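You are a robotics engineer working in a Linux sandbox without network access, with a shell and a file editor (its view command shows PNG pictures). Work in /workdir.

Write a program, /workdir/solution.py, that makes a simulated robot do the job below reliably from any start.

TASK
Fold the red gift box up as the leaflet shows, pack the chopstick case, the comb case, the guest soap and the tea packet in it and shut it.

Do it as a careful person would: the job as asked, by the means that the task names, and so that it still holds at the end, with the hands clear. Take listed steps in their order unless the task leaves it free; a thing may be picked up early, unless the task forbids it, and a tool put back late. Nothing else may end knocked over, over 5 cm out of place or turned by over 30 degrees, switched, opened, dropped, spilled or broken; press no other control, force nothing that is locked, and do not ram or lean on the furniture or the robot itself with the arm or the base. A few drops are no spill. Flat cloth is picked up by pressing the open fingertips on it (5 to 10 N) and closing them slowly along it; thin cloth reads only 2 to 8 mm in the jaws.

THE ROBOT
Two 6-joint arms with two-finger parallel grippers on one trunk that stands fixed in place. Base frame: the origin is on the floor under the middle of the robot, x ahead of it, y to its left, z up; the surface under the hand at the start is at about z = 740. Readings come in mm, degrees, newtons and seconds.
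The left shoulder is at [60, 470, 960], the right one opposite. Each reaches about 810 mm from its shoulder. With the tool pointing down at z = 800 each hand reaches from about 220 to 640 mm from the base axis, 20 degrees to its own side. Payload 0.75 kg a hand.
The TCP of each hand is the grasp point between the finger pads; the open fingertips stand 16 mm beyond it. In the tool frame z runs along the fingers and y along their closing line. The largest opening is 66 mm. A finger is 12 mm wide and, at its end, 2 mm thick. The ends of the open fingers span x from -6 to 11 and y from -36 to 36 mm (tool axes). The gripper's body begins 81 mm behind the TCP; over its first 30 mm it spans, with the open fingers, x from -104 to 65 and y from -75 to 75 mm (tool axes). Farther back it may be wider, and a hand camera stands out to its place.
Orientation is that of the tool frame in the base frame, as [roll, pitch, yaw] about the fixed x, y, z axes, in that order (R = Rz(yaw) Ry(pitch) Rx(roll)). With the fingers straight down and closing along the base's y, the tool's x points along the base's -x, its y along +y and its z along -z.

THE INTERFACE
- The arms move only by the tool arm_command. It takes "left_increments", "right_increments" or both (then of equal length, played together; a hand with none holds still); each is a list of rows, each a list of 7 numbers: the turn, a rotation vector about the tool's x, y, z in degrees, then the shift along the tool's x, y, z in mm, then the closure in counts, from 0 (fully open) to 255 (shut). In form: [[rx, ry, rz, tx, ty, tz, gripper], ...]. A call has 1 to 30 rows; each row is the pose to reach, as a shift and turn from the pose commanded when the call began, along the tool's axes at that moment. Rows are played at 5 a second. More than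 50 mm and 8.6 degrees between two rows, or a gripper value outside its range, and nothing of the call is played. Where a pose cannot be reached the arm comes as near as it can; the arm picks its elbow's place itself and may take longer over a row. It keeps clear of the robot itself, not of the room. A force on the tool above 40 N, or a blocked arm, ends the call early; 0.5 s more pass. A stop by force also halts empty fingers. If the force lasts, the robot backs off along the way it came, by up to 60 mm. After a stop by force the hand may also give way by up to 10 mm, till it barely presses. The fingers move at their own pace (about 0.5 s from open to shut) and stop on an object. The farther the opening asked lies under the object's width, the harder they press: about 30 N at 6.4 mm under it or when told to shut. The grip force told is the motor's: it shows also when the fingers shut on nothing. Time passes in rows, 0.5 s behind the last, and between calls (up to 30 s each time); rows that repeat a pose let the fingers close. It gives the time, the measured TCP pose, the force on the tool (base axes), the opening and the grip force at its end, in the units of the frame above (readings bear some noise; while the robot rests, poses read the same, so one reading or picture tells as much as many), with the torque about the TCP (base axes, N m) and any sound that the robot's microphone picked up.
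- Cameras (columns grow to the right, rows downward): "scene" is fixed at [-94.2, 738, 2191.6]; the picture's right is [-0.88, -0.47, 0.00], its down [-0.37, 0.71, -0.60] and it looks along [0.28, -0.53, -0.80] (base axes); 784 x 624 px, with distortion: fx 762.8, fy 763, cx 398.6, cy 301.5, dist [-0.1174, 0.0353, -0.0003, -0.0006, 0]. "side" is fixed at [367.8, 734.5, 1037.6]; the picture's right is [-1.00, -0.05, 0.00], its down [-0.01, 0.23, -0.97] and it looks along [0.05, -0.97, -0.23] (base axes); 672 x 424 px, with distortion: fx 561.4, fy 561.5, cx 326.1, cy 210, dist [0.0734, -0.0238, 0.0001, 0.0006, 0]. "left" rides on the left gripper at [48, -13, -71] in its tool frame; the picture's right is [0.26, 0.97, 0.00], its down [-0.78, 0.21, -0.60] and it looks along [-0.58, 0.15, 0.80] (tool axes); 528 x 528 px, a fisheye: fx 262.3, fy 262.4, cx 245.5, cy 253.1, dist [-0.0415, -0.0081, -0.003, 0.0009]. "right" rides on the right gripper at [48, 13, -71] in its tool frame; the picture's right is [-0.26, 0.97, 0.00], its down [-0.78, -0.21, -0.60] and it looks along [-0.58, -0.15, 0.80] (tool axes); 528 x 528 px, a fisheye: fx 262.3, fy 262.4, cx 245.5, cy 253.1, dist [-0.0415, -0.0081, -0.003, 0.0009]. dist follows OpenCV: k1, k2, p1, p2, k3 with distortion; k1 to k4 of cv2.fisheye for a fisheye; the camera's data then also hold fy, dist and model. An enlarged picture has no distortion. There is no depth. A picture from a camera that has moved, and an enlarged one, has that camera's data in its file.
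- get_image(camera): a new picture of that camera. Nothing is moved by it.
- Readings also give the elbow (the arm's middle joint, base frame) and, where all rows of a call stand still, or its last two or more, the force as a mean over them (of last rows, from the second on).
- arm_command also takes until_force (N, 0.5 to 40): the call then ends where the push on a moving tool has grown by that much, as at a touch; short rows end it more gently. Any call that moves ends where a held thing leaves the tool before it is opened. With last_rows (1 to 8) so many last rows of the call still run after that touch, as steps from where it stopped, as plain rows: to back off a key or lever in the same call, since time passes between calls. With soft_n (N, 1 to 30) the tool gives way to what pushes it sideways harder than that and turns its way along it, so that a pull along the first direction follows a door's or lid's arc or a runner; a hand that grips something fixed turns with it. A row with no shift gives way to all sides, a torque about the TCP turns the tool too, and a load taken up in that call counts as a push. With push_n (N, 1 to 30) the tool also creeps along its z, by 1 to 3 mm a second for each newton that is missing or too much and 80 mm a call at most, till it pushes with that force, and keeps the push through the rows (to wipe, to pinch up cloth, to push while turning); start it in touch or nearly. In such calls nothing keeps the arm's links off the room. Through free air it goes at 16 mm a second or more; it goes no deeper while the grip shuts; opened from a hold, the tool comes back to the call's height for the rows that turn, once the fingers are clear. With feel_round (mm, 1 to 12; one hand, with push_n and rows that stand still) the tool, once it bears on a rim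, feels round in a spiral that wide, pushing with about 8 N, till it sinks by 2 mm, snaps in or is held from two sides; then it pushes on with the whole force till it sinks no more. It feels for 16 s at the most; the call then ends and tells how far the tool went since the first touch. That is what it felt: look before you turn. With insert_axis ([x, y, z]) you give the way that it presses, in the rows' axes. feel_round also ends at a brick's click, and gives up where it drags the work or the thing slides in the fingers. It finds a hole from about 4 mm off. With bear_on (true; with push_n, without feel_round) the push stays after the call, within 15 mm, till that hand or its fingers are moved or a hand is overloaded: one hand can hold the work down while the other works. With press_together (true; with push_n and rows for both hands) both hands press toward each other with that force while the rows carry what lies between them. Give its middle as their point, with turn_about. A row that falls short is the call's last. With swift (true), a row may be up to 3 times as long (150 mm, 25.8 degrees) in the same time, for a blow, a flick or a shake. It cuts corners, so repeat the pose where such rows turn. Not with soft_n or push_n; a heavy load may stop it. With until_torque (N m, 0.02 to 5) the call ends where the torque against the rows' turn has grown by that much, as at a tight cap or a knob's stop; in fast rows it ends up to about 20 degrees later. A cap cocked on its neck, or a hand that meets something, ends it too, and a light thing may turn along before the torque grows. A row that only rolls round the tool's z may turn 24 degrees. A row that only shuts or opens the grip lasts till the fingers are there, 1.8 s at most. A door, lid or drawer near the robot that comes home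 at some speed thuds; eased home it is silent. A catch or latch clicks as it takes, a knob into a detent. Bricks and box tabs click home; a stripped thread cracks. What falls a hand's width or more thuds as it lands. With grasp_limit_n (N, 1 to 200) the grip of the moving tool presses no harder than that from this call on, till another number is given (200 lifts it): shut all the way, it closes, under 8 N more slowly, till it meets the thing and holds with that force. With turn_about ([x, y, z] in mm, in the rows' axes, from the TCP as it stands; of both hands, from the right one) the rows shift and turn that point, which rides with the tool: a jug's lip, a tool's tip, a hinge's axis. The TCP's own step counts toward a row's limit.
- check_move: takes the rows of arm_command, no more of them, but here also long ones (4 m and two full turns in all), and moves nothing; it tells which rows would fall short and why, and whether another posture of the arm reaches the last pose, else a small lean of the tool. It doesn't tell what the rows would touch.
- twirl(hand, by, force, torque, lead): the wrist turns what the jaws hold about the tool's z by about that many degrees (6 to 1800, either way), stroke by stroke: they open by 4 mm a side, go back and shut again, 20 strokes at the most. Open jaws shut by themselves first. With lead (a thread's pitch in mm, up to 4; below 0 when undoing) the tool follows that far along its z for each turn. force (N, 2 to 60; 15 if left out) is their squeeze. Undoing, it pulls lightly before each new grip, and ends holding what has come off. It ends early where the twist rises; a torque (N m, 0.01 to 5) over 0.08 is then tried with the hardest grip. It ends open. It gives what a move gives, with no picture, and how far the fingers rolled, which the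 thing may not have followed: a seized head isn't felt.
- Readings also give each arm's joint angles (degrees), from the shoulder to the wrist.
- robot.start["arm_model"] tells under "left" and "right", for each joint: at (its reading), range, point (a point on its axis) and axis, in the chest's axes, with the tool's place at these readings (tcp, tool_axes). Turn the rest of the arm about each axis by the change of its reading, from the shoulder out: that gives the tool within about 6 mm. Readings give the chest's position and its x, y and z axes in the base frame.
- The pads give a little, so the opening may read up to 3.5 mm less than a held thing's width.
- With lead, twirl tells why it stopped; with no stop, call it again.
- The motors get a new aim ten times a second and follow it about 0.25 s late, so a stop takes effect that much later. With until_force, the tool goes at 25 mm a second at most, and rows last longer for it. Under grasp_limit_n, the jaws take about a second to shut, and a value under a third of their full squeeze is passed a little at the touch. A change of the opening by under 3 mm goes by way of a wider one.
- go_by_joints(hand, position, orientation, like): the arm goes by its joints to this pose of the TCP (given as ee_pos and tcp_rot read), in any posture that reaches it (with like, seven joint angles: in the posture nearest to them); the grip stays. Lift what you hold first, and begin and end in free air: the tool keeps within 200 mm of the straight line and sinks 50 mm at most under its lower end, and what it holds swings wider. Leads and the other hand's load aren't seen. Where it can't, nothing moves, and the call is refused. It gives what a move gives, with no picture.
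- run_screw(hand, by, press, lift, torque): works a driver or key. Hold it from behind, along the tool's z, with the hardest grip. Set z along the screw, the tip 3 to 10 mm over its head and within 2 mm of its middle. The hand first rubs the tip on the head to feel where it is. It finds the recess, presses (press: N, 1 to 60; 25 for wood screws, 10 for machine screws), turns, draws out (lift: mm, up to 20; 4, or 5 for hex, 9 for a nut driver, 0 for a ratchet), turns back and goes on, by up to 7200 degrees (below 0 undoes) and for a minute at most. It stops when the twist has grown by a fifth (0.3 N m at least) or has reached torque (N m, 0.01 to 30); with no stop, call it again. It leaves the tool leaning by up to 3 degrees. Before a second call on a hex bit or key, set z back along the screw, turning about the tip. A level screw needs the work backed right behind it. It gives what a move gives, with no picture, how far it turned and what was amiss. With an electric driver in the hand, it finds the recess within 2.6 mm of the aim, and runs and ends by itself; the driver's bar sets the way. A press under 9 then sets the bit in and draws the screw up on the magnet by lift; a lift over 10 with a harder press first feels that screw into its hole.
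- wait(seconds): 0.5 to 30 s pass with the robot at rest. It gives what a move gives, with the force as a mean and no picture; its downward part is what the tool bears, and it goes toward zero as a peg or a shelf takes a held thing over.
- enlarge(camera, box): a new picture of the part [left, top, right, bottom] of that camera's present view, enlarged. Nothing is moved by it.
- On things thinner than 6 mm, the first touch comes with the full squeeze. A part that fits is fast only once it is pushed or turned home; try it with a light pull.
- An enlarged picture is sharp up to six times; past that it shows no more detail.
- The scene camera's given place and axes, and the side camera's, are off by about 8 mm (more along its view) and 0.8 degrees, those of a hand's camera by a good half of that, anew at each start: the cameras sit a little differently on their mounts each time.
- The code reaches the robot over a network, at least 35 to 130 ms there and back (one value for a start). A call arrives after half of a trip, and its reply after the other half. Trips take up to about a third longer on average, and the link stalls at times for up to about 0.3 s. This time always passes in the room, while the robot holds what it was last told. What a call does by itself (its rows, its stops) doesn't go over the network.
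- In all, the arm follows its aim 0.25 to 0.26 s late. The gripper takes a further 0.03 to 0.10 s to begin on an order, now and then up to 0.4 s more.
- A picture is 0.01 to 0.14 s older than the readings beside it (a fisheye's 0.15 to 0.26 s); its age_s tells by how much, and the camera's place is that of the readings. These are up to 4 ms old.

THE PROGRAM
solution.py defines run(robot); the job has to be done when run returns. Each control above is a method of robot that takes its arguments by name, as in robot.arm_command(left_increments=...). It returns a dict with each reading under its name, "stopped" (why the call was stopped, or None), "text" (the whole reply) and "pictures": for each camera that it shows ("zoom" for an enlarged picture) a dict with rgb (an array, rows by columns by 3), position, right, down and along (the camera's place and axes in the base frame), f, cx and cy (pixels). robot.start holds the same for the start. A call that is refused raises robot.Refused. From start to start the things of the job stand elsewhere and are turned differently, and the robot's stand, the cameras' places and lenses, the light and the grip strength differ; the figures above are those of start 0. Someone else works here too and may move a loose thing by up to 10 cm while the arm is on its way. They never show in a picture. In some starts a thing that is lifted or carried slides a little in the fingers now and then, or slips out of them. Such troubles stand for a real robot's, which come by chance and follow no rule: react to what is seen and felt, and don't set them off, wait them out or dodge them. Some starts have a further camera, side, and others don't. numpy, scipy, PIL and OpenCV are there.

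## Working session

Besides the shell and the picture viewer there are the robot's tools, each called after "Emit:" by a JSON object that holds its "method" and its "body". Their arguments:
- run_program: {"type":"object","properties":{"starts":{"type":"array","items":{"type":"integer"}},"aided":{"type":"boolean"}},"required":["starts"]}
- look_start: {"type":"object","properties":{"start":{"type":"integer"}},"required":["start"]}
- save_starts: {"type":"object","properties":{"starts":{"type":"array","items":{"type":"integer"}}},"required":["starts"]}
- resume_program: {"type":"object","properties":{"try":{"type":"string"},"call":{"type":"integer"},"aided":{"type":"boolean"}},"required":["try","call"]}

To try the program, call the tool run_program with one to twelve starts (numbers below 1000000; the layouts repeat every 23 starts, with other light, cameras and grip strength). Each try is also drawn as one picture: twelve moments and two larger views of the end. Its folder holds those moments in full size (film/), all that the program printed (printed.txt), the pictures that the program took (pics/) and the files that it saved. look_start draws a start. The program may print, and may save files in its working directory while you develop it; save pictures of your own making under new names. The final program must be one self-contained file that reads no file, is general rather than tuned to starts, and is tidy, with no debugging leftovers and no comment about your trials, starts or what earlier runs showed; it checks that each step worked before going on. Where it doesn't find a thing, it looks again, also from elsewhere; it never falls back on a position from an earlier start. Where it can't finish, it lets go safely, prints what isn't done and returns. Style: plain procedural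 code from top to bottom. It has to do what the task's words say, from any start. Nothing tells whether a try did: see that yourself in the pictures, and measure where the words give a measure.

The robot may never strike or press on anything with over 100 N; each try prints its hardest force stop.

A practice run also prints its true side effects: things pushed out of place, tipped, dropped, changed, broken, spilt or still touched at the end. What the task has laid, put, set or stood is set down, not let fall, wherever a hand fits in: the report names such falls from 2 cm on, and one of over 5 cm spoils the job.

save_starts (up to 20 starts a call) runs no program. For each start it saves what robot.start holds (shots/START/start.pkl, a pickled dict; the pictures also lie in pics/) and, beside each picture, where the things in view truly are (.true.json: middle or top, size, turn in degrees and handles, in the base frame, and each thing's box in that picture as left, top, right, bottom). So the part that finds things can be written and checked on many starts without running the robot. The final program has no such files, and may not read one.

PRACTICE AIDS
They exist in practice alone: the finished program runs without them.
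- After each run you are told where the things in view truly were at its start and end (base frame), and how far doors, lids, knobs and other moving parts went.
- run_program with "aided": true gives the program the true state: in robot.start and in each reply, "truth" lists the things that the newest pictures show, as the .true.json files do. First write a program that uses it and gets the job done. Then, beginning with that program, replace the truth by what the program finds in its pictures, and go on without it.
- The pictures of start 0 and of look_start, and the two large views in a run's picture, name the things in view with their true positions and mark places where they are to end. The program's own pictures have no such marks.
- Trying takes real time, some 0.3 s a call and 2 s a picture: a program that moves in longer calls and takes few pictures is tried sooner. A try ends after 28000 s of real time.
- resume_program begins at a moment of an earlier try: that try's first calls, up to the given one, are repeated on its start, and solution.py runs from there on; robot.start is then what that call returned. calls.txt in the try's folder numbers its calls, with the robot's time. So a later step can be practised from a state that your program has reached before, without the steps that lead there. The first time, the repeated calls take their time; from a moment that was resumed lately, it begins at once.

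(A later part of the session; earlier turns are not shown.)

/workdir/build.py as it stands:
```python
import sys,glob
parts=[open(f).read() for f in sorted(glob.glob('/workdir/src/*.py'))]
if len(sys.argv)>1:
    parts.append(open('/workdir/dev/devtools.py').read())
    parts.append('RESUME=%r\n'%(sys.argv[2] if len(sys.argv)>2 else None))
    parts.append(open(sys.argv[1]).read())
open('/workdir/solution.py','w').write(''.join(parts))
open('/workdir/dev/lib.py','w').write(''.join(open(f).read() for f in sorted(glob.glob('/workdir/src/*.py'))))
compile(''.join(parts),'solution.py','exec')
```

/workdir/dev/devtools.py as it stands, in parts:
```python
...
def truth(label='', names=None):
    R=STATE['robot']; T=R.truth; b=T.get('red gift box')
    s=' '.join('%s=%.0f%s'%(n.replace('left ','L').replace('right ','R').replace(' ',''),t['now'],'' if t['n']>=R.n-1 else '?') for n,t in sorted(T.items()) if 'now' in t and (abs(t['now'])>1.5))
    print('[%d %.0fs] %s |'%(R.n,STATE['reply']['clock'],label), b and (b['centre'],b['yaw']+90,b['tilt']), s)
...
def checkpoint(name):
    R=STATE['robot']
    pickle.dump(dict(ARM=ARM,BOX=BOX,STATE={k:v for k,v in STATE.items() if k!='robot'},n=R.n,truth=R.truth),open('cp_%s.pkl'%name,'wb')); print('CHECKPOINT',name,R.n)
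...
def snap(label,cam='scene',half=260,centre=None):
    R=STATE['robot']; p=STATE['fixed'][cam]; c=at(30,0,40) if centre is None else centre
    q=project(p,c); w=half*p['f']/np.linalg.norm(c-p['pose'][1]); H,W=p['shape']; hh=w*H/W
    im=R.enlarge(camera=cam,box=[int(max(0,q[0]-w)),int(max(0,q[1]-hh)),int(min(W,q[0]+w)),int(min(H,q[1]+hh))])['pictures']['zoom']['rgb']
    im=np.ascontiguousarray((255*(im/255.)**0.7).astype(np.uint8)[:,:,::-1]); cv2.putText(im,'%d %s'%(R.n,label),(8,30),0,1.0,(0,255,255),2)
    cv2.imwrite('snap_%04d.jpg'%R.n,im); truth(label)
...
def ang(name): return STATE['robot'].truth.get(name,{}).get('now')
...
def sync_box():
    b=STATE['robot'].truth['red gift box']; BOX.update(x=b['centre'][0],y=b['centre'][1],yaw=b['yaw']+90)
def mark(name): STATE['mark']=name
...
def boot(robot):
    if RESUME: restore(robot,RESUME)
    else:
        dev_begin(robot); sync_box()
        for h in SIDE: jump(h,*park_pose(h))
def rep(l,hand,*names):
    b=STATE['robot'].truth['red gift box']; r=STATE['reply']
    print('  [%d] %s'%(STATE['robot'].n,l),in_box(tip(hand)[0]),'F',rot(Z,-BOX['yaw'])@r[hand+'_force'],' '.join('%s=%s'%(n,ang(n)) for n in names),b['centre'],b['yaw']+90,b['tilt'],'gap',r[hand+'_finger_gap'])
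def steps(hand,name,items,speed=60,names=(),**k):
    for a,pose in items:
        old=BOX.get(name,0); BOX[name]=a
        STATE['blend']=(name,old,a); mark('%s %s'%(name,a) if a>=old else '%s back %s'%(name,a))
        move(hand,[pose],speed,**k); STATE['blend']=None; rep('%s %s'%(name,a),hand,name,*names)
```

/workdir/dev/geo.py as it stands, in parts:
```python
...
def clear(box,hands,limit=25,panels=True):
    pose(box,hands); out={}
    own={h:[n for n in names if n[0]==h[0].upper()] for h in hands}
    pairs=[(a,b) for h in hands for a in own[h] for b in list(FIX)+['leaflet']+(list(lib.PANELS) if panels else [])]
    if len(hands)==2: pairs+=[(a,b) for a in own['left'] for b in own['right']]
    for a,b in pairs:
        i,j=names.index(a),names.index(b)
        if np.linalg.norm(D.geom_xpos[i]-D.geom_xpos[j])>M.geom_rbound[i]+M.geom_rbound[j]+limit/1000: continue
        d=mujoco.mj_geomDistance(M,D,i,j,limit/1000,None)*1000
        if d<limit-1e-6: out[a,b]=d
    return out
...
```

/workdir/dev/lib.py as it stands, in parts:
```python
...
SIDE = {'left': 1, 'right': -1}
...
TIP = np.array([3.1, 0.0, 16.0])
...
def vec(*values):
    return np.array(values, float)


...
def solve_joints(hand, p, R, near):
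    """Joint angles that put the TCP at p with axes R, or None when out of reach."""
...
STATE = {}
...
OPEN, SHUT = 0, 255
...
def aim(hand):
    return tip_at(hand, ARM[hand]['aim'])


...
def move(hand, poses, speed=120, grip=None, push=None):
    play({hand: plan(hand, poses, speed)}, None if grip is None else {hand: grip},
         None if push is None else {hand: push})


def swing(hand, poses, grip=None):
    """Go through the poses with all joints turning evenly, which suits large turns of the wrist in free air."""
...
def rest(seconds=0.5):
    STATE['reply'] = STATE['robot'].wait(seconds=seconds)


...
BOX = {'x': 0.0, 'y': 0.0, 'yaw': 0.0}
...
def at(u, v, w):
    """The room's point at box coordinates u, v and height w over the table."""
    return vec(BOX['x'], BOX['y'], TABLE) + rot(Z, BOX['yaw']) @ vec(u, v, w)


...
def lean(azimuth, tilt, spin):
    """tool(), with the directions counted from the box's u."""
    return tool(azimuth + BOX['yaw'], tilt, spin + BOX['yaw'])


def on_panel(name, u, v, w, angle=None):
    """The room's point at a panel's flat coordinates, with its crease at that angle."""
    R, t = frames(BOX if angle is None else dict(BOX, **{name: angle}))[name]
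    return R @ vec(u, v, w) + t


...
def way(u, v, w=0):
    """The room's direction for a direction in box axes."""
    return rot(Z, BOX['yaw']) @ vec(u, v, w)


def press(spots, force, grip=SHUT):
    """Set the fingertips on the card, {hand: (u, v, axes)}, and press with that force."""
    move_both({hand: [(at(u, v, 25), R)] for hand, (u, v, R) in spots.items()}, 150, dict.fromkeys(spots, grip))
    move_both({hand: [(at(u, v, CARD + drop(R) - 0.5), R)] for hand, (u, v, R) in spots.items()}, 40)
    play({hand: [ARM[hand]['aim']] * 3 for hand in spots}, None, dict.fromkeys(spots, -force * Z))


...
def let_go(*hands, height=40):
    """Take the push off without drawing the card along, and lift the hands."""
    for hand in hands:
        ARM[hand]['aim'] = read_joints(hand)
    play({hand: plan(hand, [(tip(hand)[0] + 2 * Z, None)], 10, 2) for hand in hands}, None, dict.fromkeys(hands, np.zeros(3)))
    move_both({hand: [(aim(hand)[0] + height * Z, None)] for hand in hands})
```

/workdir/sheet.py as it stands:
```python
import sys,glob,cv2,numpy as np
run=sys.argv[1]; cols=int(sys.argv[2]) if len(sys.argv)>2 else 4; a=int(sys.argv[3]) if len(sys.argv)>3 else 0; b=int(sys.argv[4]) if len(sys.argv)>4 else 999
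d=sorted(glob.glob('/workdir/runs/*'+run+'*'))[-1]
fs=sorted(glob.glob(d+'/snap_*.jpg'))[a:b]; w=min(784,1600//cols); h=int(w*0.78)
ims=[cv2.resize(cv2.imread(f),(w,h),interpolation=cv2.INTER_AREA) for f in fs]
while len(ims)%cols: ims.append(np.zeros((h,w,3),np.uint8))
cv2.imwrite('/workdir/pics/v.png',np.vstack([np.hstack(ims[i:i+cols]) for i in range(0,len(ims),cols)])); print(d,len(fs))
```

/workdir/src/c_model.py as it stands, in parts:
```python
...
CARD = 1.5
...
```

```bash
cd /workdir; python3 - <<'EOF'
s=open('dev/devtools.py').read()
s=s.replace("""' '.join('%s=%s'%(n,ang(n)) for n in names)""","""' '.join('%s=%s%s'%(n.replace('left ','L').replace('right ','R'),ang(n),'' if STATE['robot'].truth.get(n,{}).get('n',0)>=STATE['robot'].n else '?') for n in names)""")
open('dev/devtools.py','w').write(s)
EOF
cat > dev/x6.py <<'EOF'
def fold_ear(hand,wall,ways,hold=10):
    s=SIDE[hand]; e=1 if wall=='back' else -1; n='%s %s ear'%(hand,wall); mark(n)
    P=lambda a,h,off,r=38:on_panel(n,e*(56+h),s*(98.5+r),-off,a)
    R0=lean(*ways[0][3]); p0=P(*ways[0][:3])
    swing(hand,[(p0-80*R0[:,2],R0)],grip=SHUT); snap('before',half=120,centre=at(e*50,s*80,30))
    move(hand,[(p0,R0)],80); rep('at',hand,n,wall)
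    steps(hand,n,[(a,(P(a,h,off),lean(*o))) for a,h,off,o in ways[1:]],50,names=(wall,))
    rest(hold); rep('held',hand,n,wall); snap(n,half=120,centre=at(e*50,s*80,30))
    steps(hand,n,[(a,(P(a,h,8),None)) for a,h in ((135,15),(110,16),(85,20),(65,25))],80,names=(wall,))
    BOX[n]=80
    p,R=aim(hand); move(hand,[(p-80*R[:,2],R)]); rep('out',hand,n,wall)
def run(robot):
    boot(robot); hand='left'; H=lean(88,40,-90)
    if 'DRY' in globals():
        BOX.update({'x':379,'y':-97,'yaw':0,'right top':38,'right inner':39,'back':84,'front':85}); move('left',[(at(0,158,2),H)]); swing('right',[(at(-46,-30,110),lean(180,16,90))])
    sync_box(); BOX.update(back=84,front=85)
    mark('hold'); R=lean(0,0,180); swing('right',[(at(-12,-50,110),R)],grip=100); press({'right':(-12,-50,R)},18,100)
    mark('go'); let_go('left'); move('left',[(at(30,200,80),None)])
    fold_ear(hand,'back',[(0,25,14,(60,38,0)),(15,24,6,(80,38,0))]+[(a,h,off,(100,T,0)) for a,h,off,T in ((40,22,6,38),(80,16,6,40),(110,14,6,46),(135,14,6,48),(152,14,5,48))],15)
    mark('go2'); swing(hand,[(at(-20,200,110),lean(110,25,-60))])
    fold_ear(hand,'front',[(0,25,14,(140,18,-90))]+[(a,h,off,(az,T,-90)) for a,h,off,az,T in ((15,24,6,130,18),(40,22,6,120,18),(80,16,6,120,20),(110,14,6,115,20),(135,14,6,100,22),(152,14,5,80,28))],15)
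    snap('end'); checkpoint('G')
EOF
python3 build.py dev/x6.py && python3 dry.py 9 f; python3 build.py dev/x6.py /workdir/runs/041_start9/cp_F.pkl
```

```text
dry ok, time 89
 Lfp/table:-2 Lfm/table:-0 Lfp/leftouter:-1 Lfp/lefttop:-3 Lfp/leftinner:-2 Lfm/leftouter:2 Lfm/lefttop:-1 Lfm/leftinner:-2  !! left PITCH 24
hold Rfp/table:1 Rfm/table:1 Rfm/base:-1 Rfp/base:-1
go Lfp/table:-1 Lfp/leftouter:-0 Lfp/lefttop:-2 Lfp/leftinner:-1 Lfm/table:1 Lfm/leftouter:0 Lfm/lefttop:-0 Lfm/leftinner:-1
left back ear Lrail/board:13 Lrail/leftwing:0
left back ear 15 Lfp/leftbackear:-2 Lfm/leftbackear:-4 Lrail/leftwing:-10 Lfm/leftwing:0
left back ear 40 Lfp/leftbackear:-2 Lfm/leftbackear:-5 Lrail/leftwing:-7  !! left PITCH 25
left back ear 80 Lfp/leftbackear:0 Lfm/leftbackear:-2 Lfp/leftouter:0 Lfp/table:19 Lfm/table:0  !! left PITCH 23
left back ear 110 Lfp/table:0 Lfp/leftbackear:4 Lfm/table:18 Lfm/leftbackear:3  !! left PITCH 23
left back ear 135 Lfp/table:16 Lfp/base:0 Lfp/leftbackear:2 Lfm/table:17 Lfm/leftbackear:1 Lrail/table:19  !! left PITCH 24
left back ear 152 Lfp/table:15 Lfp/leftbackear:0 Lfm/table:16 Lfm/leftbackear:-0 Lrail/table:18  !! left PITCH 24
left back ear back 135 Lfp/table:17 Lfp/leftbackear:4 Lfm/table:18 Lfm/leftbackear:3  !! left PITCH 24
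left back ear back 110 Lfp/table:18 Lfp/leftbackear:5 Lfm/table:19 Lfm/leftbackear:0  !! left PITCH 24
left back ear back 85   !! left PITCH 25
left back ear back 65 Lfp/leftbackear:5 Lfm/leftbackear:4
go2 
left front ear 
left front ear 15 Lfp/leftfrontear:-5 Lfm/leftfrontear:0
left front ear 40 Lfp/leftfrontear:-6 Lfm/leftfrontear:2
left front ear 80 Lfp/leftfrontear:-5 Lfm/leftfrontear:-0 Lfp/table:0 Lfm/table:18
left front ear 110 Lfp/table:16 Lfp/base:0 Lfp/leftfrontear:-1 Lfm/table:16 Lfm/leftfrontear:-7
left front ear 135 Lfp/table:16 Lfp/leftfrontear:1 Lfm/table:15 Lfm/leftfrontear:-8 Lfp/base:0
left front ear 152 Lfp/table:14 Lfp/leftfrontear:0 Lfm/table:14 Lfm/leftfrontear:-6
left front ear back 135 Lfp/table:16 Lfp/leftfrontear:4 Lfm/table:16 Lfm/leftfrontear:1
left front ear back 110 Lfp/table:17 Lfp/leftfrontear:3 Lfp/leftbackear:0 Lfm/table:17 Lfm/leftfrontear:2 Lrail/leftwing:1
left front ear back 85 Lfp/table:20 Lfp/leftfrontear:3 Lfm/table:20 Lfm/leftfrontear:3 Lrail/leftwing:2
left front ear back 65 Lfp/leftfrontear:0 Lfm/leftfrontear:3
```

```bash
cd /workdir; python3 - <<'EOF'
s=open('dev/x6.py').read()
s=s.replace("[(0,25,14,(60,38,0)),(15,24,6,(80,38,0))]+[(a,h,off,(100,T,0)) for a,h,off,T in ((40,22,6,38),(80,16,6,40),(110,14,6,46),(135,14,6,48),(152,14,5,48))]","[(a,h,off,(az,T,0)) for a,h,off,az,T in ((0,25,14,72,52),(15,24,6,78,52),(40,22,6,85,51),(80,16,6,90,48),(110,14,6,96,48),(135,14,6,99,48),(152,14,5,100,48))]").replace("r=38","r=40")
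open('dev/x6.py','w').write(s)
EOF
python3 build.py dev/x6.py && python3 dry.py 9 | grep -v 'front ear'; python3 build.py dev/x6.py /workdir/runs/041_start9/cp_F.pkl
```

```text
dry ok, time 89
   !! left PITCH 24
hold 
go 
left back ear Lrail/board:2 Lwrist/board:-15 Ldummy/board:6 Lstrut/board:2 Lfore/board:11 Lrail/table:16
left back ear 15 Lrail/table:16 Lwrist/board:5
left back ear 40 Lrail/table:18
left back ear 80 Lrail/leftwing:0
left back ear 110 
left back ear 135 Lrail/table:19  !! left PITCH 25
left back ear 152 Lrail/table:18  !! left PITCH 24
left back ear back 135   !! left PITCH 24
left back ear back 110   !! left PITCH 24
left back ear back 85   !! left PITCH 25
left back ear back 65 
go2 
```

Emit:
{"method": "resume_program", "body": {"try": "041_start9", "call": 190, "aided": true}}

```text
start 9: the program ran to its end; ended at 406 s after 41 calls; force stops 0; side effects: gift box is still touched; picture: runs/043_start9/film.png
truly, at the start (base frame, mm): red gift box middle [362.0, -110.0, 741.0], turned -92.0 degrees; chopstick case middle [322.0, 215.0, 748.0], turned -45.0 degrees; red gift box inside top [366.0, -110.0, 742.0], turned -92.0 degrees; comb case middle [309.0, -510.0, 748.0], turned -144.0 degrees; guest soap middle [538.0, 106.0, 749.0], turned 88.0 degrees; tea packet middle [552.0, -375.0, 749.0], turned 98.0 degrees; red gift box right inner wall middle [357.0, -300.0, 741.0], turned to 0.0 degrees (shut 90.0, open 0.0); red gift box right wall top middle [358.0, -270.0, 741.0], turned to 0.0 degrees (shut 90.0, open 0.0); red gift box left front ear middle [283.0, 15.0, 741.0], turned to -0.0 degrees (shut 90.0, open 0.0); red gift box right outer wall middle [359.0, -239.0, 741.0], turned to 0.0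 degrees (shut 90.0, open 0.0); red gift box left outer wall middle [366.0, 20.0, 741.0], turned to 0.0 degrees (shut 90.0, open 0.0); red gift box left wall top middle [367.0, 51.0, 741.0], turned to 0.0 degrees (shut 90.0, open 0.0); red gift box right back ear middle [442.0, -235.0, 741.0], turned to 0.0 degrees (shut 90.0, open 0.0); red gift box left inner wall middle [367.0, 81.0, 741.0], turned to 0.0 degrees (shut 90.0, open 0.0); red gift box right front ear middle [276.0, -230.0, 741.0], turned to -0.0 degrees (shut 90.0, open 0.0); red gift box front wall middle [278.0, -107.0, 741.0], turned to 0.0 degrees (shut 90.0, open 0.0)
truly, at the end (base frame, mm): red gift box middle [403.0, -119.0, 741.0], turned -104.0 degrees; chopstick case middle [322.0, 215.0, 748.0], turned -45.0 degrees; red gift box inside top [407.0, -120.0, 742.0], turned -104.0 degrees; comb case middle [309.0, -510.0, 748.0], turned -144.0 degrees; guest soap middle [538.0, 106.0, 749.0], turned 88.0 degrees; tea packet middle [552.0, -375.0, 749.0], turned 98.0 degrees; red gift box front wall middle [346.0, -104.0, 769.0], turned to 85.4 degrees (shut 90.0, open 0.0); red gift box right outer wall middle [371.0, -244.0, 742.0], turned to 1.5 degrees (shut 90.0, open 0.0); red gift box right front ear middle [316.0, -223.0, 768.0], turned to -1.3 degrees (shut 90.0, open 0.0); red gift box back wall middle [464.0, -134.0, 769.0], turned to 76.3 degrees (shut 90.0, open 0.0); red gift box left front ear middle [377.0, 15.0, 768.0], turned to 1.5 degrees (shut 90.0, open 0.0); red gift box right back ear middle [433.0, -253.0, 767.0], turned to -1.0 degrees (shut 90.0, open 0.0); red gift box right wall top middle [364.0, -273.0, 744.0], turned to 37.4 degrees (shut 90.0, open 0.0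); red gift box right inner wall middle [362.0, -281.0, 773.0], turned to 38.6 degrees (shut 90.0, open 0.0); red gift box lid middle [482.0, -139.0, 850.0], turned to 0.8 degrees (shut 90.0, open 0.0); red gift box left wall top middle [442.0, 37.0, 741.0], turned to 1.3 degrees (shut 90.0, open 0.0)
truly, parts that move: red gift box right inner wall turns from 90 (shut) to 0 (open) degrees: 0 at the start, 0 to 38.7 on the way, 38.6 at the end; red gift box right wall top turns from 90 (shut) to 0 (open) degrees: 0 at the start, 0 to 37.5 on the way, 37.4 at the end; red gift box left front ear turns from 90 (shut) to 0 (open) degrees: -0 at the start, -0.9 to 12.5 on the way, 1.5 at the end; red gift box right outer wall turns from 90 (shut) to 0 (open) degrees: 0 at the start, 0 to 1.5 on the way, 1.5 at the end; red gift box left outer wall turns from 90 (shut) to 0 (open) degrees: 0 at the start, -1.5 to 0 on the way, 0 at the end; red gift box left wall top turns from 90 (shut) to 0 (open) degrees: 0 at the start, -0.6 to 2 on the way, 1.3 at the end; red gift box right back ear turns from 90 (shut) to 0 (open) degrees: 0 at the start, -1 to 0 on the way, -1 at the end; red gift box left inner wall turns from 90 (shut) to 0 (open) degrees: 0 at the start, 0 to 1.2 on the way, 1 at the end
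] left back ear 110 [17.5 91.2 17.6] F [ 6.7 -7.4 -8.2] Lback ear=103.0 back=76.3 [379.0, -97.0, 741.0] 0.0 0 gap 0.0
  [211] left back ear 85 [ 19.7 108.9  22.2] F [ 6.  -6.3 -7.3] Lback ear=91.7 back=76.3 [379.0, -97.0, 741.0] 0.0 0 gap 0.0
  [212] left back ear 65 [ 27.  123.1  25.8] F [ 6.9 -6.6 -7.2] Lback ear=91.6 back=76.3 [379.0, -97.0, 741.0] 0.0 0 gap 0.0
  [213] out [ 16.4 180.6  80.9] F [ 5.8 -6.1 -6.3] Lback ear=91.6? back=76.3 [379.0, -97.0, 741.0] 0.0 0 gap 0.0
[216 376s] before | ([379.0, -97.0, 741.0], 0.0, 0) back=76 front=85 Lbackear=92? Rinner=39 Rtop=38
  [217] at [-72.7 139.4  23.8] F [-3.6  7.2  3.6] Lfront ear=-0.9 front=85.4 [379.0, -97.0, 741.0] 0.0 0 gap 0.0
  [218] left front ear 15 [-54.5 138.5  24.5] F [-5.6  8.2  3.6] Lfront ear=8.9 front=92.8 [379.0, -97.0, 741.0] 0.0 0 gap 0.0
  [219] left front ear 40 [-45.5 132.2  22.6] F [-9.  10.3  3.1] Lfront ear=12.5 front=102.6 [380.0, -97.0, 741.0] 0.0 0 gap 0.0
  [220] left front ear 80 [-28.8 111.1  17.6] F [-11.4  13.7   4.4] Lfront ear=12.4 front=102.6 [390.0, -104.0, 741.0] -6.0 0 gap 0.0
  [221] left front ear 110 [-18.   98.3  14.5] F [-12.3  21.3   7.4] Lfront ear=12.3 front=103.9 [396.0, -110.0, 742.0] -10.0 0 gap 0.0
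  [222] left front ear 135 [-12.6  91.3  14. ] F [-11.4  24.2   9.9] Lfront ear=12.1 front=104.0 [401.0, -115.0, 742.0] -13.0 0 gap 0.0
  [223] left front ear 152 [-14.5  84.3  15.9] F [-10.4  23.4  10. ] Lfront ear=11.9 front=104.0 [402.0, -117.0, 741.0] -14.0 0 gap 0.0
  [224] held [-14.3  82.8  15.3] F [-6.2 17.7  7.4] Lfront ear=9.0 front=103.8 [403.0, -119.0, 741.0] -14.0 0 gap 0.0
[225 400s] left front ear | ([403.0, -119.0, 741.0], -14.0, 0) back=76 front=104 Lbackear=92 Lfrontear=9 Ltop=2 Rinner=39? Rtop=38
  [226] left front ear 135 [-15.2  83.6  15.1] F [ 8.6 -6.  -4.9] Lfront ear=8.8 front=103.1 [403.0, -119.0, 741.0] -14.0 0 gap 0.0
  [227] left front ear 110 [-18.4  90.   17.6] F [  7.7 -10.5  -5. ] Lfront ear=0.3 front=96.7 [403.0, -119.0, 741.0] -14.0 0 gap 0.0
  [228] left front ear 85 [-17.6 110.   22.6] F [ 7.2 -9.6 -5.5] Lfront ear=1.6 front=88.8 [403.0, -119.0, 741.0] -14.0 0 gap 0.0
  [229] left front ear 65 [-23.1 122.5  27.3] F [ 7.6 -8.8 -5.2] Lfront ear=1.5 front=85.5 [403.0, -119.0, 741.0] -14.0 0 gap 0.0
  [230] out [-17.6 159.3  98.7] F [ 7.9 -8.4 -3.7] Lfront ear=1.5 front=85.4 [403.0, -119.0, 741.0] -14.0 0 gap 0.0
[231 406s] end | ([403.0, -119.0, 741.0], -14.0, 0) back=76 front=85 Lbackear=92? Rinner=39 Rtop=37
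CHECKPOINT G 231
```

```bash
cd /workdir; head -16 runs/043_start9/printed.txt; python3 sheet.py 043 3
```

```text
[199 343s] before | ([379.0, -97.0, 741.0], 0.0, 0) back=84 front=85 Rinner=39 Rtop=38
  [200] at [ 73.  139.   25.6] F [-10.    6.6   4.2] Lback ear=-1.1 back=83.5 [379.0, -97.0, 741.0] 0.0 0 gap 0.0
  [201] left back ear 15 [ 55.  138.5  23.7] F [10.6 -5.5 -7.4] Lback ear=14.4 back=84.0 [379.0, -97.0, 741.0] 0.0 0 gap 0.0
  [202] left back ear 40 [ 38.7 134.1  23.6] F [ 9.2 -6.2 -7.1] Lback ear=36.7 back=84.6 [379.0, -97.0, 741.0] 0.0 0 gap 0.0
  [203] left back ear 80 [ 19.8 112.1  17.5] F [ 7.8 -7.3 -7.3] Lback ear=74.2 back=84.7 [379.0, -97.0, 741.0] 0.0 0 gap 0.0
  [204] left back ear 110 [20.6 92.8 18.5] F [-4.2  7.3  5. ] Lback ear=102.4 back=83.7 [379.0, -97.0, 741.0] 0.0 0 gap 0.0
  [205] left back ear 135 [24.  74.  16.4] F [-5.8  8.   4.7] Lback ear=132.4 back=79.7 [379.0, -97.0, 741.0] 0.0 0 gap 0.0
  [206] left back ear 152 [34.1 65.4 17.5] F [-6.8  6.7  4.3] Lback ear=150.9 back=76.4 [379.0, -97.0, 741.0] 0.0 0 gap 0.0
  [207] held [35.7 64.1 17.3] F [-3.6  2.9  2.1] Lback ear=153.3 back=76.4 [379.0, -97.0, 741.0] 0.0 0 gap 0.0
[208 367s] left back ear | ([379.0, -97.0, 741.0], 0.0, 0) back=76 front=85 Lbackear=153 Rinner=39? Rtop=38?
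  [209] left back ear 135 [23.9 75.2 15.7] F [ 7.5 -7.7 -7.2] Lback ear=130.2 back=76.3 [379.0, -97.0, 741.0] 0.0 0 gap 0.0
  [210] left back ear 110 [17.5 91.2 17.6] F [ 6.7 -7.4 -8.2] Lback ear=103.0 back=76.3 [379.0, -97.0, 741.0] 0.0 0 gap 0.0
  [211] left back ear 85 [ 19.7 108.9  22.2] F [ 6.  -6.3 -7.3] Lback ear=91.7 back=76.3 [379.0, -97.0, 741.0] 0.0 0 gap 0.0
  [212] left back ear 65 [ 27.  123.1  25.8] F [ 6.9 -6.6 -7.2] Lback ear=91.6 back=76.3 [379.0, -97.0, 741.0] 0.0 0 gap 0.0
  [213] out [ 16.4 180.6  80.9] F [ 5.8 -6.1 -6.3] Lback ear=91.6? back=76.3 [379.0, -97.0, 741.0] 0.0 0 gap 0.0
[216 376s] before | ([379.0, -97.0, 741.0], 0.0, 0) back=76 front=85 Lbackear=92? Rinner=39 Rtop=38
/workdir/runs/043_start9 5
```

View /workdir/pics/v.png

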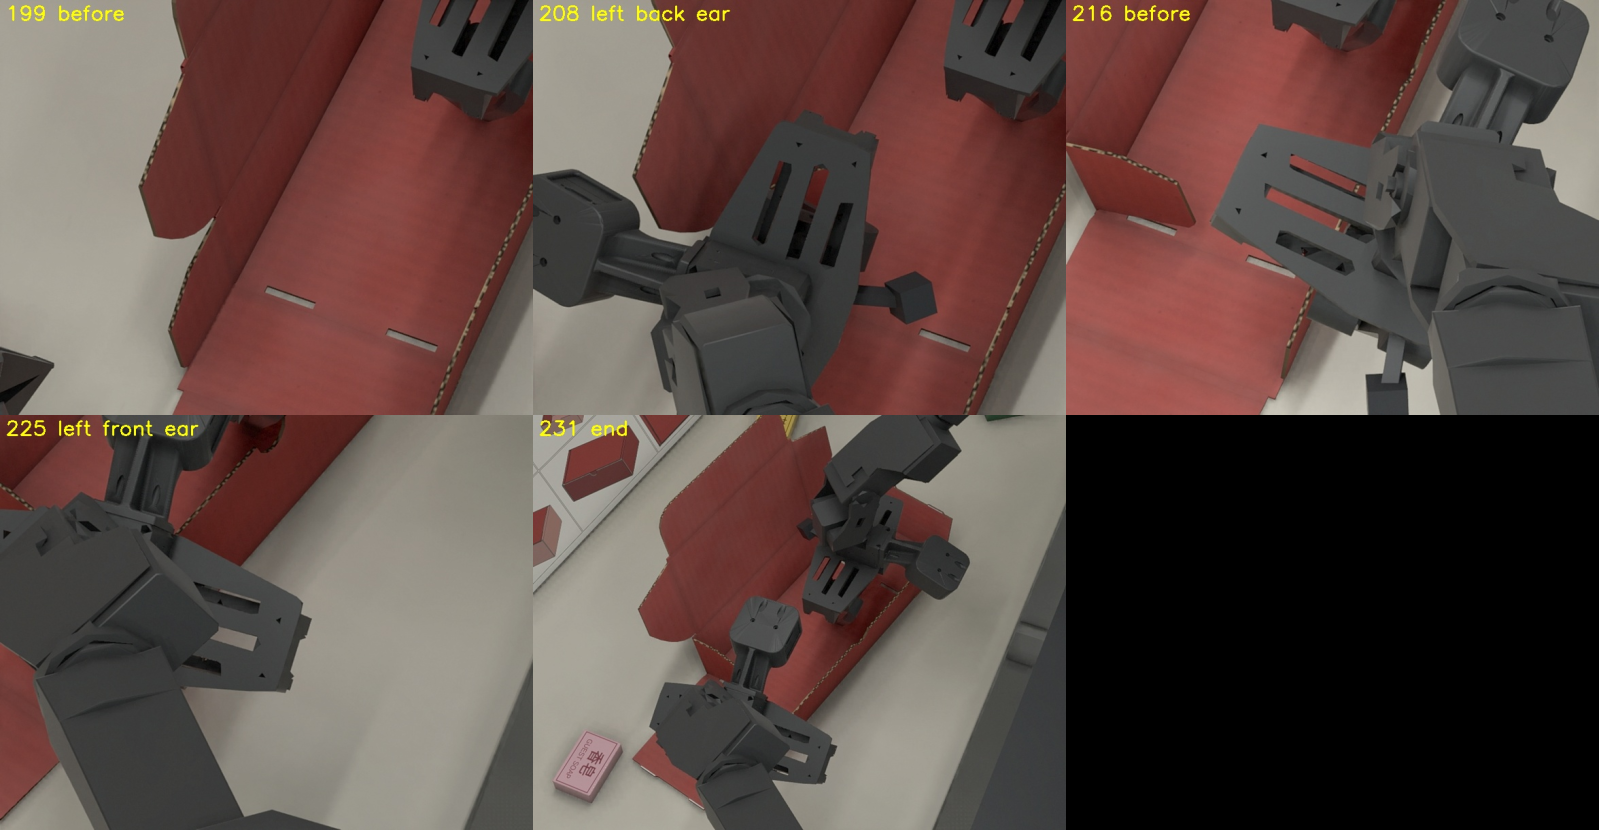

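```bash
cd /workdir
cat >> src/c_model.py <<'EOF'


def on_wall(end, angle, r, v, off):
    """The point r up the back (end 1) or front wall (end -1) at that angle, off its outer face."""
    c, s = np.cos(np.radians(angle)), np.sin(np.radians(angle))
    return at(end * (56 + r * c + off * s), v, CARD / 2 + r * s - off * c)
EOF
cat > dev/x7.py <<'EOF'
def fold_ear(hand,wall,ways,hold=10,r=40):
    s=SIDE[hand]; e=1 if wall=='back' else -1; n='%s %s ear'%(hand,wall); mark(n)
    P=lambda a,h,off:on_panel(n,e*(56+h),s*(98.5+r),-off,a)
    R0=lean(*ways[0][3:]); p0=P(*ways[0][:3])
    swing(hand,[(p0+70*Z,R0)],grip=SHUT); snap('before',half=120,centre=at(e*50,s*80,30))
    move(hand,[(p0,R0)],80); rep('at',hand,n,wall)
    steps(hand,n,[(a,(P(a,h,off),lean(*o))) for a,h,off,*o in ways[1:]],50,names=(wall,))
    rest(hold); rep('held',hand,n,wall)
    steps(hand,n,[(a,(P(a,h,off+3),lean(*o))) for a,h,off,*o in ways[-2:2:-1]],80,names=(wall,))
    BOX[n]=88
    p,R=aim(hand); move(hand,[(p+way(0,s*15)-70*R[:,2],R)]); rep('out',hand,n,wall)
def run(robot):
    boot(robot); hand='left'; H=lean(88,40,-90)
    if 'DRY' in globals():
        BOX.update({'x':379,'y':-97,'yaw':0,'right top':38,'right inner':39,'back':84,'front':85}); move('left',[(at(0,158,2),H)]); swing('right',[(at(-46,-30,110),lean(180,16,90))])
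    sync_box(); BOX.update(back=84,front=85)
    mark('hold'); R=lean(-90,0,180); swing('right',[(at(-25,-62,110),R)],grip=60); move('right',[(at(-25,-62,25),R)]); press({'right':(-36,-62,R)},18,60); rep('held','right','front')
    mark('go'); let_go('left'); move('left',[(at(30,190,90),None)])
    fold_ear(hand,'back',[(a,h,off,az,T,0) for a,h,off,az,T in ((0,25,14,76,52),(15,24,6,80,52),(40,22,6,85,51),(80,16,6,90,48),(110,14,6,96,48),(135,14,6,99,48),(150,14,5,100,48))],10)
    mark('erect'); R=lean(75,45,0)
    move(hand,[(at(30,175,115),R),(on_wall(1,66,110,165,8),R),(on_wall(1,66,110,112,8),R)]); snap('erect',half=120,centre=at(50,80,30))
    steps(hand,'back',[(a,(on_wall(1,a,110,112,off),R)) for a,off in ((80,6),(91,5),(78,8))],50); BOX['back']=84
    move(hand,[(on_wall(1,78,110,170,8),R)])
    mark('go2'); swing(hand,[(at(-20,200,110),lean(110,25,0))])
    fold_ear(hand,'front',[(0,20,14,165,24,0),(15,20,6,160,24,-5),(40,18,6,140,22,-35),(80,16,6,105,22,-75),(110,14,6,80,24,-100),(135,14,6,60,25,-115),(150,14,5,50,25,-120)],10)
    mark('erect2'); R=lean(160,22,-30)
    swing(hand,[(on_wall(-1,66,45,70,10)+60*Z,R)]); move(hand,[(on_wall(-1,66,45,70,10),R)])
    steps(hand,'front',[(a,(on_wall(-1,a,45,70,off),R)) for a,off in ((80,6),(90,5),(72,8))],50); BOX['front']=84
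    move(hand,[(aim(hand)[0]+70*Z,R)])
    snap('end'); checkpoint('G')
EOF
python3 - <<'EOF'
s=open('/workdir/dev/geo.py').read()
s=s.replace("        if d<limit-1e-6: out[a,b]=d","        if d<limit-1e-6 and d!=0: out[a,b]=d")
open('/workdir/dev/geo.py','w').write(s)
EOF
python3 build.py dev/x7.py && python3 dry.py 9 f | sed 's/Lf[pm]\/table:[0-9]* *//g'; python3 build.py dev/x7.py /workdir/runs/041_start9/cp_F.pkl
```

```text
dry ok, time 95
 -2 -0 Lfp/leftouter:-1 Lfp/lefttop:-3 Lfp/leftinner:-2 Lfm/leftouter:2 Lfm/lefttop:-1 Lfm/leftinner:-2  !! left PITCH 24
hold Rfp/table:1 Rfm/table:1 Rfp/front:-1 Rfm/front:-1 Rfp/rightfrontear:-0 Rfp/base:-1 Rfm/base:-1
go -1 Lfp/leftouter:-0 Lfp/lefttop:-2 Lfp/leftinner:-1 Lfm/lefttop:-0 Lfm/leftinner:-1 Lfm/leftouter:4
left back ear Lfm/leftwing:1 Lfp/leftwing:4 Lwrist/board:-2 Lfp/leftbackear:5 Lfm/leftbackear:4 Lrail/table:16
left back ear 15 Lfp/leftbackear:-0 Lfm/leftbackear:-2 Lrail/table:17 Lwrist/board:14
left back ear 40 Lfp/leftbackear:1 Lfm/leftbackear:-1 Lrail/table:19
left back ear 80 Lfp/leftbackear:2 Lfm/leftbackear:1 
left back ear 110 Lfm/leftbackear:3 Lfp/leftbackear:4
left back ear 135 Lfp/leftbackear:2 Lfm/leftbackear:1 Lrail/table:19  !! left PITCH 25
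left back ear 150 Lfm/leftbackear:-0 Lrail/table:18 Lfp/leftbackear:0  !! left PITCH 24
left back ear back 135 Lfp/leftbackear:5 Lfm/leftbackear:4 Lrail/table:19  !! left PITCH 25
left back ear back 110 Lfm/leftbackear:5 Lrail/table:20  !! left PITCH 26
left back ear back 80 Ldummy/board:16
erect   !! left STEP 15
back back 80 Lfp/leftwing:-11 Lfm/leftwing:-12
back 91 Lfp/leftwing:-10 Lfm/leftwing:-11
back back 78 Lfp/leftwing:-10 Lfm/leftwing:-12
go2 
left front ear 
left front ear 15 Lfp/leftfrontear:0 Lfm/leftfrontear:-2
left front ear 40 Lfp/leftfrontear:-0 Lfm/leftfrontear:-2  !! left PITCH 26
left front ear 80 Lfp/leftfrontear:0 Lfm/leftfrontear:-1  !! left PITCH 25
left front ear 110 Lfp/leftfrontear:0 Lfm/leftfrontear:0 Lrail/leftwing:-1
left front ear 135 Lfm/leftfrontear:0 Lrail/leftwing:-8 Lfp/leftfrontear:1 Lfp/leftbackear:2 Lrail/lid:-6
left front ear 150 Lfp/leftfrontear:1 Lfm/leftfrontear:-1 Lrail/lid:-6 Lrail/leftwing:0
left front ear back 135 Lfp/leftfrontear:4 Lfp/leftbackear:-0 Lfm/leftfrontear:4 Lrail/lid:-7 Lrail/leftwing:-10
left front ear back 110 Lfp/leftfrontear:4 Lfp/leftbackear:2 Lfm/leftfrontear:3 Lrail/lid:-1 Lrail/leftwing:-8
left front ear back 80 Lfm/leftfrontear:3 Lrail/leftwing:3 Lfp/leftfrontear:3
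erect2 Lfish/plate:19
front back 80 Lfp/front:-3 Lfm/front:-0
front 90 Lfp/front:-2 Lfm/front:0
front back 72 Lfp/front:-3 Lfm/front:0
```

```bash
cd /workdir; python3 - <<'EOF'
s=open('dev/x7.py').read()
s=s.replace("(40,18,6,140,22,-35),(80,16,6,105,22,-75),(110,14,6,80,24,-100),(135,14,6,60,25,-115),(150,14,5,50,25,-120)","(40,18,6,145,22,-40),(80,16,6,120,20,-100),(110,14,6,90,22,-150),(135,14,6,75,24,-170),(150,14,5,65,24,-175)")
s=s.replace("R=lean(75,45,0)","R=lean(45,40,0)").replace("110,112,","120,122,").replace("110,165,8","120,175,8").replace("110,170,8","120,175,8").replace("at(30,175,115),R","at(30,185,125),lean(75,45,0)")
s=s.replace("R=lean(160,22,-30)","R=lean(160,22,-60)")
open('dev/x7.py','w').write(s)
EOF
python3 build.py dev/x7.py && python3 dry.py 9 f | sed 's/Lf[pm]\/table:[0-9]* *//g' | tail -22; python3 build.py dev/x7.py /workdir/runs/041_start9/cp_F.pkl
```

```text
 -2 -0 Lfp/leftouter:-1 Lfp/lefttop:-3 Lfp/leftinner:-2 Lfm/leftouter:2 Lfm/lefttop:-1 Lfm/leftinner:-2  !! left PITCH 24
hold Rfp/table:1 Rfm/table:1 Rfp/front:-1 Rfm/front:-1 Rfp/rightfrontear:-0 Rfp/base:-1 Rfm/base:-1
go -1 Lfp/leftouter:-0 Lfp/lefttop:-2 Lfp/leftinner:-1 Lfm/lefttop:-0 Lfm/leftinner:-1 Lfm/leftouter:4
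left back ear Lfm/leftwing:1 Lfp/leftwing:4 Lwrist/board:-2 Lfp/leftbackear:5 Lfm/leftbackear:4 Lrail/table:16
left back ear 15 Lfp/leftbackear:-0 Lfm/leftbackear:-2 Lrail/table:17 Lwrist/board:14
left back ear 40 Lfp/leftbackear:1 Lfm/leftbackear:-1 Lrail/table:19
left back ear 80 Lfp/leftbackear:2 Lfm/leftbackear:1 
left back ear 110 Lfm/leftbackear:3 Lfp/leftbackear:4
left back ear 135 Lfp/leftbackear:2 Lfm/leftbackear:1 Lrail/table:19  !! left PITCH 25
left back ear 150 Lfm/leftbackear:-0 Lrail/table:18 Lfp/leftbackear:0  !! left PITCH 24
left back ear back 135 Lfp/leftbackear:5 Lfm/leftbackear:4 Lrail/table:19  !! left PITCH 25
left back ear back 110 Lfm/leftbackear:5 Lrail/table:20  !! left PITCH 26
left back ear back 80 Ldummy/board:16Traceback (most recent call last):
  File "/workdir/dry.py", line 61, in <module>
    try: G['run'](f); print('dry ok, time',round(f.t))
         ~~~~~~~~^^^
  File "/workdir/solution.py", line 686, in run
    move(hand,[(at(30,185,125),lean(75,45,0)),(on_wall(1,66,120,175,8),R),(on_wall(1,66,120,122,8),R)]); snap('erect',half=120,centre=at(50,80,30))
    ~~~~^^^^^^^^^^^^^^^^^^^^^^^^^^^^^^^^^^^^^^^^^^^^^^^^^^^^^^^^^^^^^^^^^^^^^^^^^^^^^^^^^^^^^^^^^^^^^^^
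  File "/workdir/solution.py", line 225, in move
    play({hand: plan(hand, poses, speed)}, None if grip is None else {hand: grip},
                ~~~~^^^^^^^^^^^^^^^^^^^^
  File "/workdir/solution.py", line 176, in plan
    raise Failed('the %s hand cannot reach %s' % (hand, np.round(p1)))
<run_path>.Failed: the left hand cannot reach [491.  25. 847.]
```

```bash
cd /workdir; python3 - <<'EOF'
s=open('dev/x7.py').read()
a=s.index("    mark('erect');"); b=s.index("    mark('go2')")
s=s[:a]+"""    mark('erect'); R=lean(90,50,0); BOX['back']=74
    move(hand,[(at(40,185,115),R),(on_wall(1,68,120,170,14),R),(on_wall(1,68,120,124,14),R)]); snap('erect',half=120,centre=at(50,80,30))
    steps(hand,'back',[(a,(on_wall(1,a,120,124,off),R)) for a,off in ((80,14),(91,13),(78,14))],50); BOX['back']=84
    move(hand,[(on_wall(1,78,120,175,14),R)])
"""+s[b:]
open('dev/x7.py','w').write(s)
EOF
python3 build.py dev/x7.py && python3 dry.py 9 f | sed 's/Lf[pm]\/table:[0-9]* *//g' | tail -22; python3 build.py dev/x7.py /workdir/runs/041_start9/cp_F.pkl
```

```text
left back ear back 135 Lfp/leftbackear:5 Lfm/leftbackear:4 Lrail/table:19  !! left PITCH 25
left back ear back 110 Lfm/leftbackear:5 Lrail/table:20  !! left PITCH 26
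left back ear back 80 Ldummy/board:16
erect Lrail/board:14 Lfm/leftwing:0
back 80 Lfp/leftwing:-2 Lfm/leftwing:-7
back 91 Lfp/leftwing:-1 Lfm/leftwing:-5
back back 78 Lfp/leftwing:-2 Lfm/leftwing:-7
go2 
left front ear 
left front ear 15 Lfp/leftfrontear:0 Lfm/leftfrontear:-2
left front ear 40 Lfm/leftfrontear:-2 Lfp/leftfrontear:-0
left front ear 80 Lfp/leftfrontear:-3 Lfm/leftfrontear:-0
left front ear 110 Lfp/leftfrontear:-3 Lfm/leftfrontear:1
left front ear 135 Lfp/leftfrontear:-3 Lfm/leftfrontear:1
left front ear 150 Lfp/leftfrontear:-2 Lfm/leftfrontear:-0 Lrail/Rrail:15
left front ear back 135 Lfp/leftfrontear:1 Lfm/leftfrontear:4
left front ear back 110 Lfp/leftfrontear:0 Lfm/leftfrontear:4
left front ear back 80 Lfp/leftfrontear:-0 Lfm/leftfrontear:3
erect2 Ldummy/Rwrist:15
front back 80 Lrail/plate:20 Ldummy/Rwrist:11 Lfp/front:-2 Lfm/front:3
front 90 Lfp/front:-1 Lfm/front:2 Ldummy/Rwrist:3
front back 72 Lfp/front:-2 Lfm/front:3 Ldummy/Rwrist:7 Lrail/plate:19
```

```bash
cd /workdir; python3 - <<'EOF'
s=open('dev/x7.py').read()
s=s.replace("R=lean(160,22,-60)","R=lean(160,22,-30)").replace("45,70,","45,82,").replace("120,124,off),R)) for a,off in ((80,14),(91,13),(78,14))","120,124,off),R)) for a,off in ((80,17),(91,17),(78,17))").replace("(on_wall(1,68,120,170,14),R),(on_wall(1,68,120,124,14),R)","(on_wall(1,68,120,170,17),R),(on_wall(1,68,120,124,17),R)")
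s+='''    side_pass(hand)
def cosd(a): return np.cos(np.radians(a))
def sind(a): return np.sin(np.radians(a))
def counts(gap): return int(round(255*(1-gap/66)))
def side_pass(hand,u=-6):
    s=SIDE[hand]; ahead=way(0,-s); N=[hand+' '+n for n in ('outer','top','inner')]
    def finger(x,z,tilt,gap,which=1,du=0):
        R=lean(90*s,tilt,180)
        return at(u+du,s*(100.5-x),z)+which*gap/2*R[:,1]*np.sign(R[:,1]@ahead),R
    pose=lambda d,h,a,tilt:finger(d-117.3,h+1.7*sind(tilt),tilt,66,1,a)
    def state(a,b): BOX.update({N[0]:a,N[1]:b})
    sync_box(); mark('stroke')
    swing(hand,[pose(-4,70,6,3)],grip=OPEN); snap('side',half=130,centre=at(0,s*140,20))
    move(hand,[pose(-4,8,6,3)]); move(hand,[pose(-4,-2,6,3)],30); rep('land',hand,*N)
    move(hand,[pose(2,-1.5,0,3)],15,push=8*ahead); rep('slid',hand,*N)
    move(hand,[pose(2,6,0,3)],15); rep('lift',hand,*N)
    move(hand,[pose(-5,6,0,3)],30,push=0*Z); rep('off',hand,*N); mark('hook')
    move(hand,[pose(-5,8,6,32)]); move(hand,[pose(-5,-1.5,6,32)],30); rep('land',hand,*N)
    move(hand,[pose(4,-1,0,32)],15,push=4*ahead); rep('slid',hand,*N)
    for a in (8,16,30,50,75,100):
        r=57.5-min(a/6,10); state(0,a); mark('arc')
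        move(hand,[pose(61-r*cosd(a)-a/25,r*sind(a)-2,0,32*min(1,(100-a)/50))],30,push=4*max(0,1-a/30)*ahead); rep('arc %d'%a,hand,*N)
    checkpoint('H'); mark('over')
    for f,T in ((55,3),(70,6),(85,10),(100,12),(115,15),(125,15),(128,15)):
        state(min(90,f-38),92); move(hand,[finger(-70*cosd(f),70*sind(f),T,66)],40); rep('over %d'%f,hand,*N)
    snap('over',half=130,centre=at(0,s*100,40)); rest(10); mark('back')
    for f,r in ((110,74),(95,80),(75,86),(55,95)):
        state(max(50,f-30),max(55,f-25)); move(hand,[finger(-r*cosd(f),r*sind(f),15,66)],60); rep('back %d'%f,hand,*N)
    move(hand,[(aim(hand)[0]+50*Z,None)]); snap('free',half=130,centre=at(0,s*100,40)); checkpoint('I')
'''
open('dev/x7.py','w').write(s)
EOF
python3 build.py dev/x7.py && python3 dry.py 9 | tail -10; python3 build.py dev/x7.py /workdir/runs/041_start9/cp_F.pkl
```

```text
left front ear 135 
left front ear 150 Lrail/Rrail:15
left front ear back 135 
left front ear back 110 
left front ear back 80 
erect2 Lfish/plate:19
front back 80 
front 90 
front back 72 
stroke Traceback (most recent call last):
  File "/workdir/dry.py", line 61, in <module>
    try: G['run'](f); print('dry ok, time',round(f.t))
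         ~~~~~~~~^^^
  File "/workdir/solution.py", line 696, in run
    side_pass(hand)
    ~~~~~~~~~^^^^^^
  File "/workdir/solution.py", line 713, in side_pass
    move(hand,[pose(-5,8,6,32)]); move(hand,[pose(-5,-1.5,6,32)],30); rep('land',hand,*N)
    ~~~~^^^^^^^^^^^^^^^^^^^^^^^^
  File "/workdir/solution.py", line 225, in move
    play({hand: plan(hand, poses, speed)}, None if grip is None else {hand: grip},
                ~~~~^^^^^^^^^^^^^^^^^^^^
  File "/workdir/solution.py", line 176, in plan
    raise Failed('the %s hand cannot reach %s' % (hand, np.round(p1)))
<run_path>.Failed: the left hand cannot reach [379.  98. 766.]
```

```bash
cd /workdir/dev; cat > b5.py <<'EOF'
from best import *
for bx,by in ((378,-92),(378,-150),(430,-92),(430,-150),(378,-30),(430,-30)):
  BOX.update({'x':bx,'y':by,'yaw':0}); print(bx,by)
  for hand in SIDE:
    s=SIDE[hand]
    for v,z,T in ((190,2,3),(190,20,20),(190,20,32),(120,45,0),(30,65,15),(90,30,0)):
        R=lean(90*s,T,180); q=solve_joints(hand,at(-6,s*v,z)-R@TIP,R,vec(0,0,90,0,60,0)); print('   ',hand[0],v,T,None if q is None else q[1:],end='')
    print()
EOF
python3 b5.py
```

```text
378 -92
    l 190 3 [ 41.  88.  -3.  49. 132.]    l 190 20 [ 34. 101. -26.  34. 157.]    l 190 32 [  33.  108.  -57.   29. -171.]    l 120 0 [ 48.  65.   0.  67. 125.]    l 30 15 [ 54.  51.  -9.  63. 126.]    l 90 0 [ 55.  54.   0.  71. 123.]
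    r 190 3 [  26.  119.    5.   33. -154.]    r 190 20 [ 22. 125.  38.  31. 167.]    r 190 32 [ 24. 128.  61.  36. 140.]    r 120 0 [  26.  107.    0.   47. -140.]    r 30 15 [  27.  101.   16.   42. -148.]    r 90 0 [  30.  103.    0.   47. -137.]
378 -150
    l 190 3 [ 49.  73.  -2.  56. 128.]    l 190 20 [ 40.  89. -22.  38. 147.]    l 190 32 [ 38.  98. -49.  29. 175.]    l 120 0 [ 61.  38.   0.  80. 122.]    l 30 15 None    l 90 0 None
    r 190 3 [  23.  125.    5.   31. -164.]    r 190 20 [ 20. 129.  38.  33. 158.]    r 190 32 [ 24. 130.  56.  40. 135.]    r 120 0 [  21.  116.    0.   43. -147.]    r 30 15 [  22.  111.   19.   40. -157.]    r 90 0 [  25.  112.    0.   43. -143.]
430 -92
    l 190 3 [ 47.  76.  -3.  55. 136.]    l 190 20 [ 39.  90. -24.  40. 158.]    l 190 32 [  39.   97.  -49.   35. -177.]    l 120 0 [ 56.  50.   0.  75. 129.]    l 30 15 [ 66.  27.  -9.  75. 129.]    l 90 0 [ 65.  33.   0.  81. 127.]
    r 190 3 [  31.  108.    4.   39. -157.]    r 190 20 [ 28. 114.  33.  37. 171.]    r 190 32 [ 30. 116.  53.  40. 148.]    r 120 0 [  31.   97.    0.   52. -144.]    r 30 15 [  33.   90.   16.   48. -151.]    r 90 0 [  36.   92.    0.   52. -141.]
430 -150
    l 190 3 [ 55.  60.  -2.  63. 132.]    l 190 20 [ 46.  78. -20.  44. 149.]    l 190 32 [ 44.  86. -43.  36. 172.]    l 120 0 None    l 30 15 None    l 90 0 None
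    r 190 3 [  29.  114.    5.   37. -166.]    r 190 20 [ 26. 117.  33.  38. 162.]    r 190 32 [ 29. 118.  50.  44. 142.]    r 120 0 [  27.  105.    0.   48. -151.]    r 30 15 [  28.  100.   18.   45. -159.]    r 90 0 [  31.  101.    0.   48. -147.]
378 -30
    l 190 3 [ 35. 101.  -3.  42. 138.]    l 190 20 [ 29. 111. -32.  31. 169.]    l 190 32 [  29.  117.  -62.   30. -158.]    l 120 0 [ 39.  83.   0.  59. 129.]    l 30 15 [ 42.  73. -11.  53. 133.]    l 90 0 [ 44.  75.   0.  61. 127.]
    r 190 3 [  30.  111.    4.   37. -145.]    r 190 20 [ 25. 119.  36.  30. 179.]    r 190 32 [ 26. 123.  64.  33. 148.]    r 120 0 [  32.   96.    0.   52. -134.]    r 30 15 [  34.   89.   14.   47. -139.]    r 90 0 [  37.   90.    0.   53. -131.]
430 -30
    l 190 3 [ 40.  90.  -3.  48. 142.]    l 190 20 [ 34. 100. -28.  37. 168.]    l 190 32 [  34.  106.  -53.   36. -165.]    l 120 0 [ 45.  71.   0.  64. 134.]    l 30 15 [ 49.  60. -11.  60. 136.]    l 90 0 [ 51.  62.   0.  67. 131.]
    r 190 3 [  35.  100.    4.   43. -149.]    r 190 20 [  31.  108.   31.   36. -179.]    r 190 32 [ 32. 112.  55.  37. 156.]    r 120 0 [  37.   85.    0.   57. -138.]    r 30 15 [  40.   77.   13.   53. -143.]    r 90 0 [  42.   79.    0.   59. -136.]
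```

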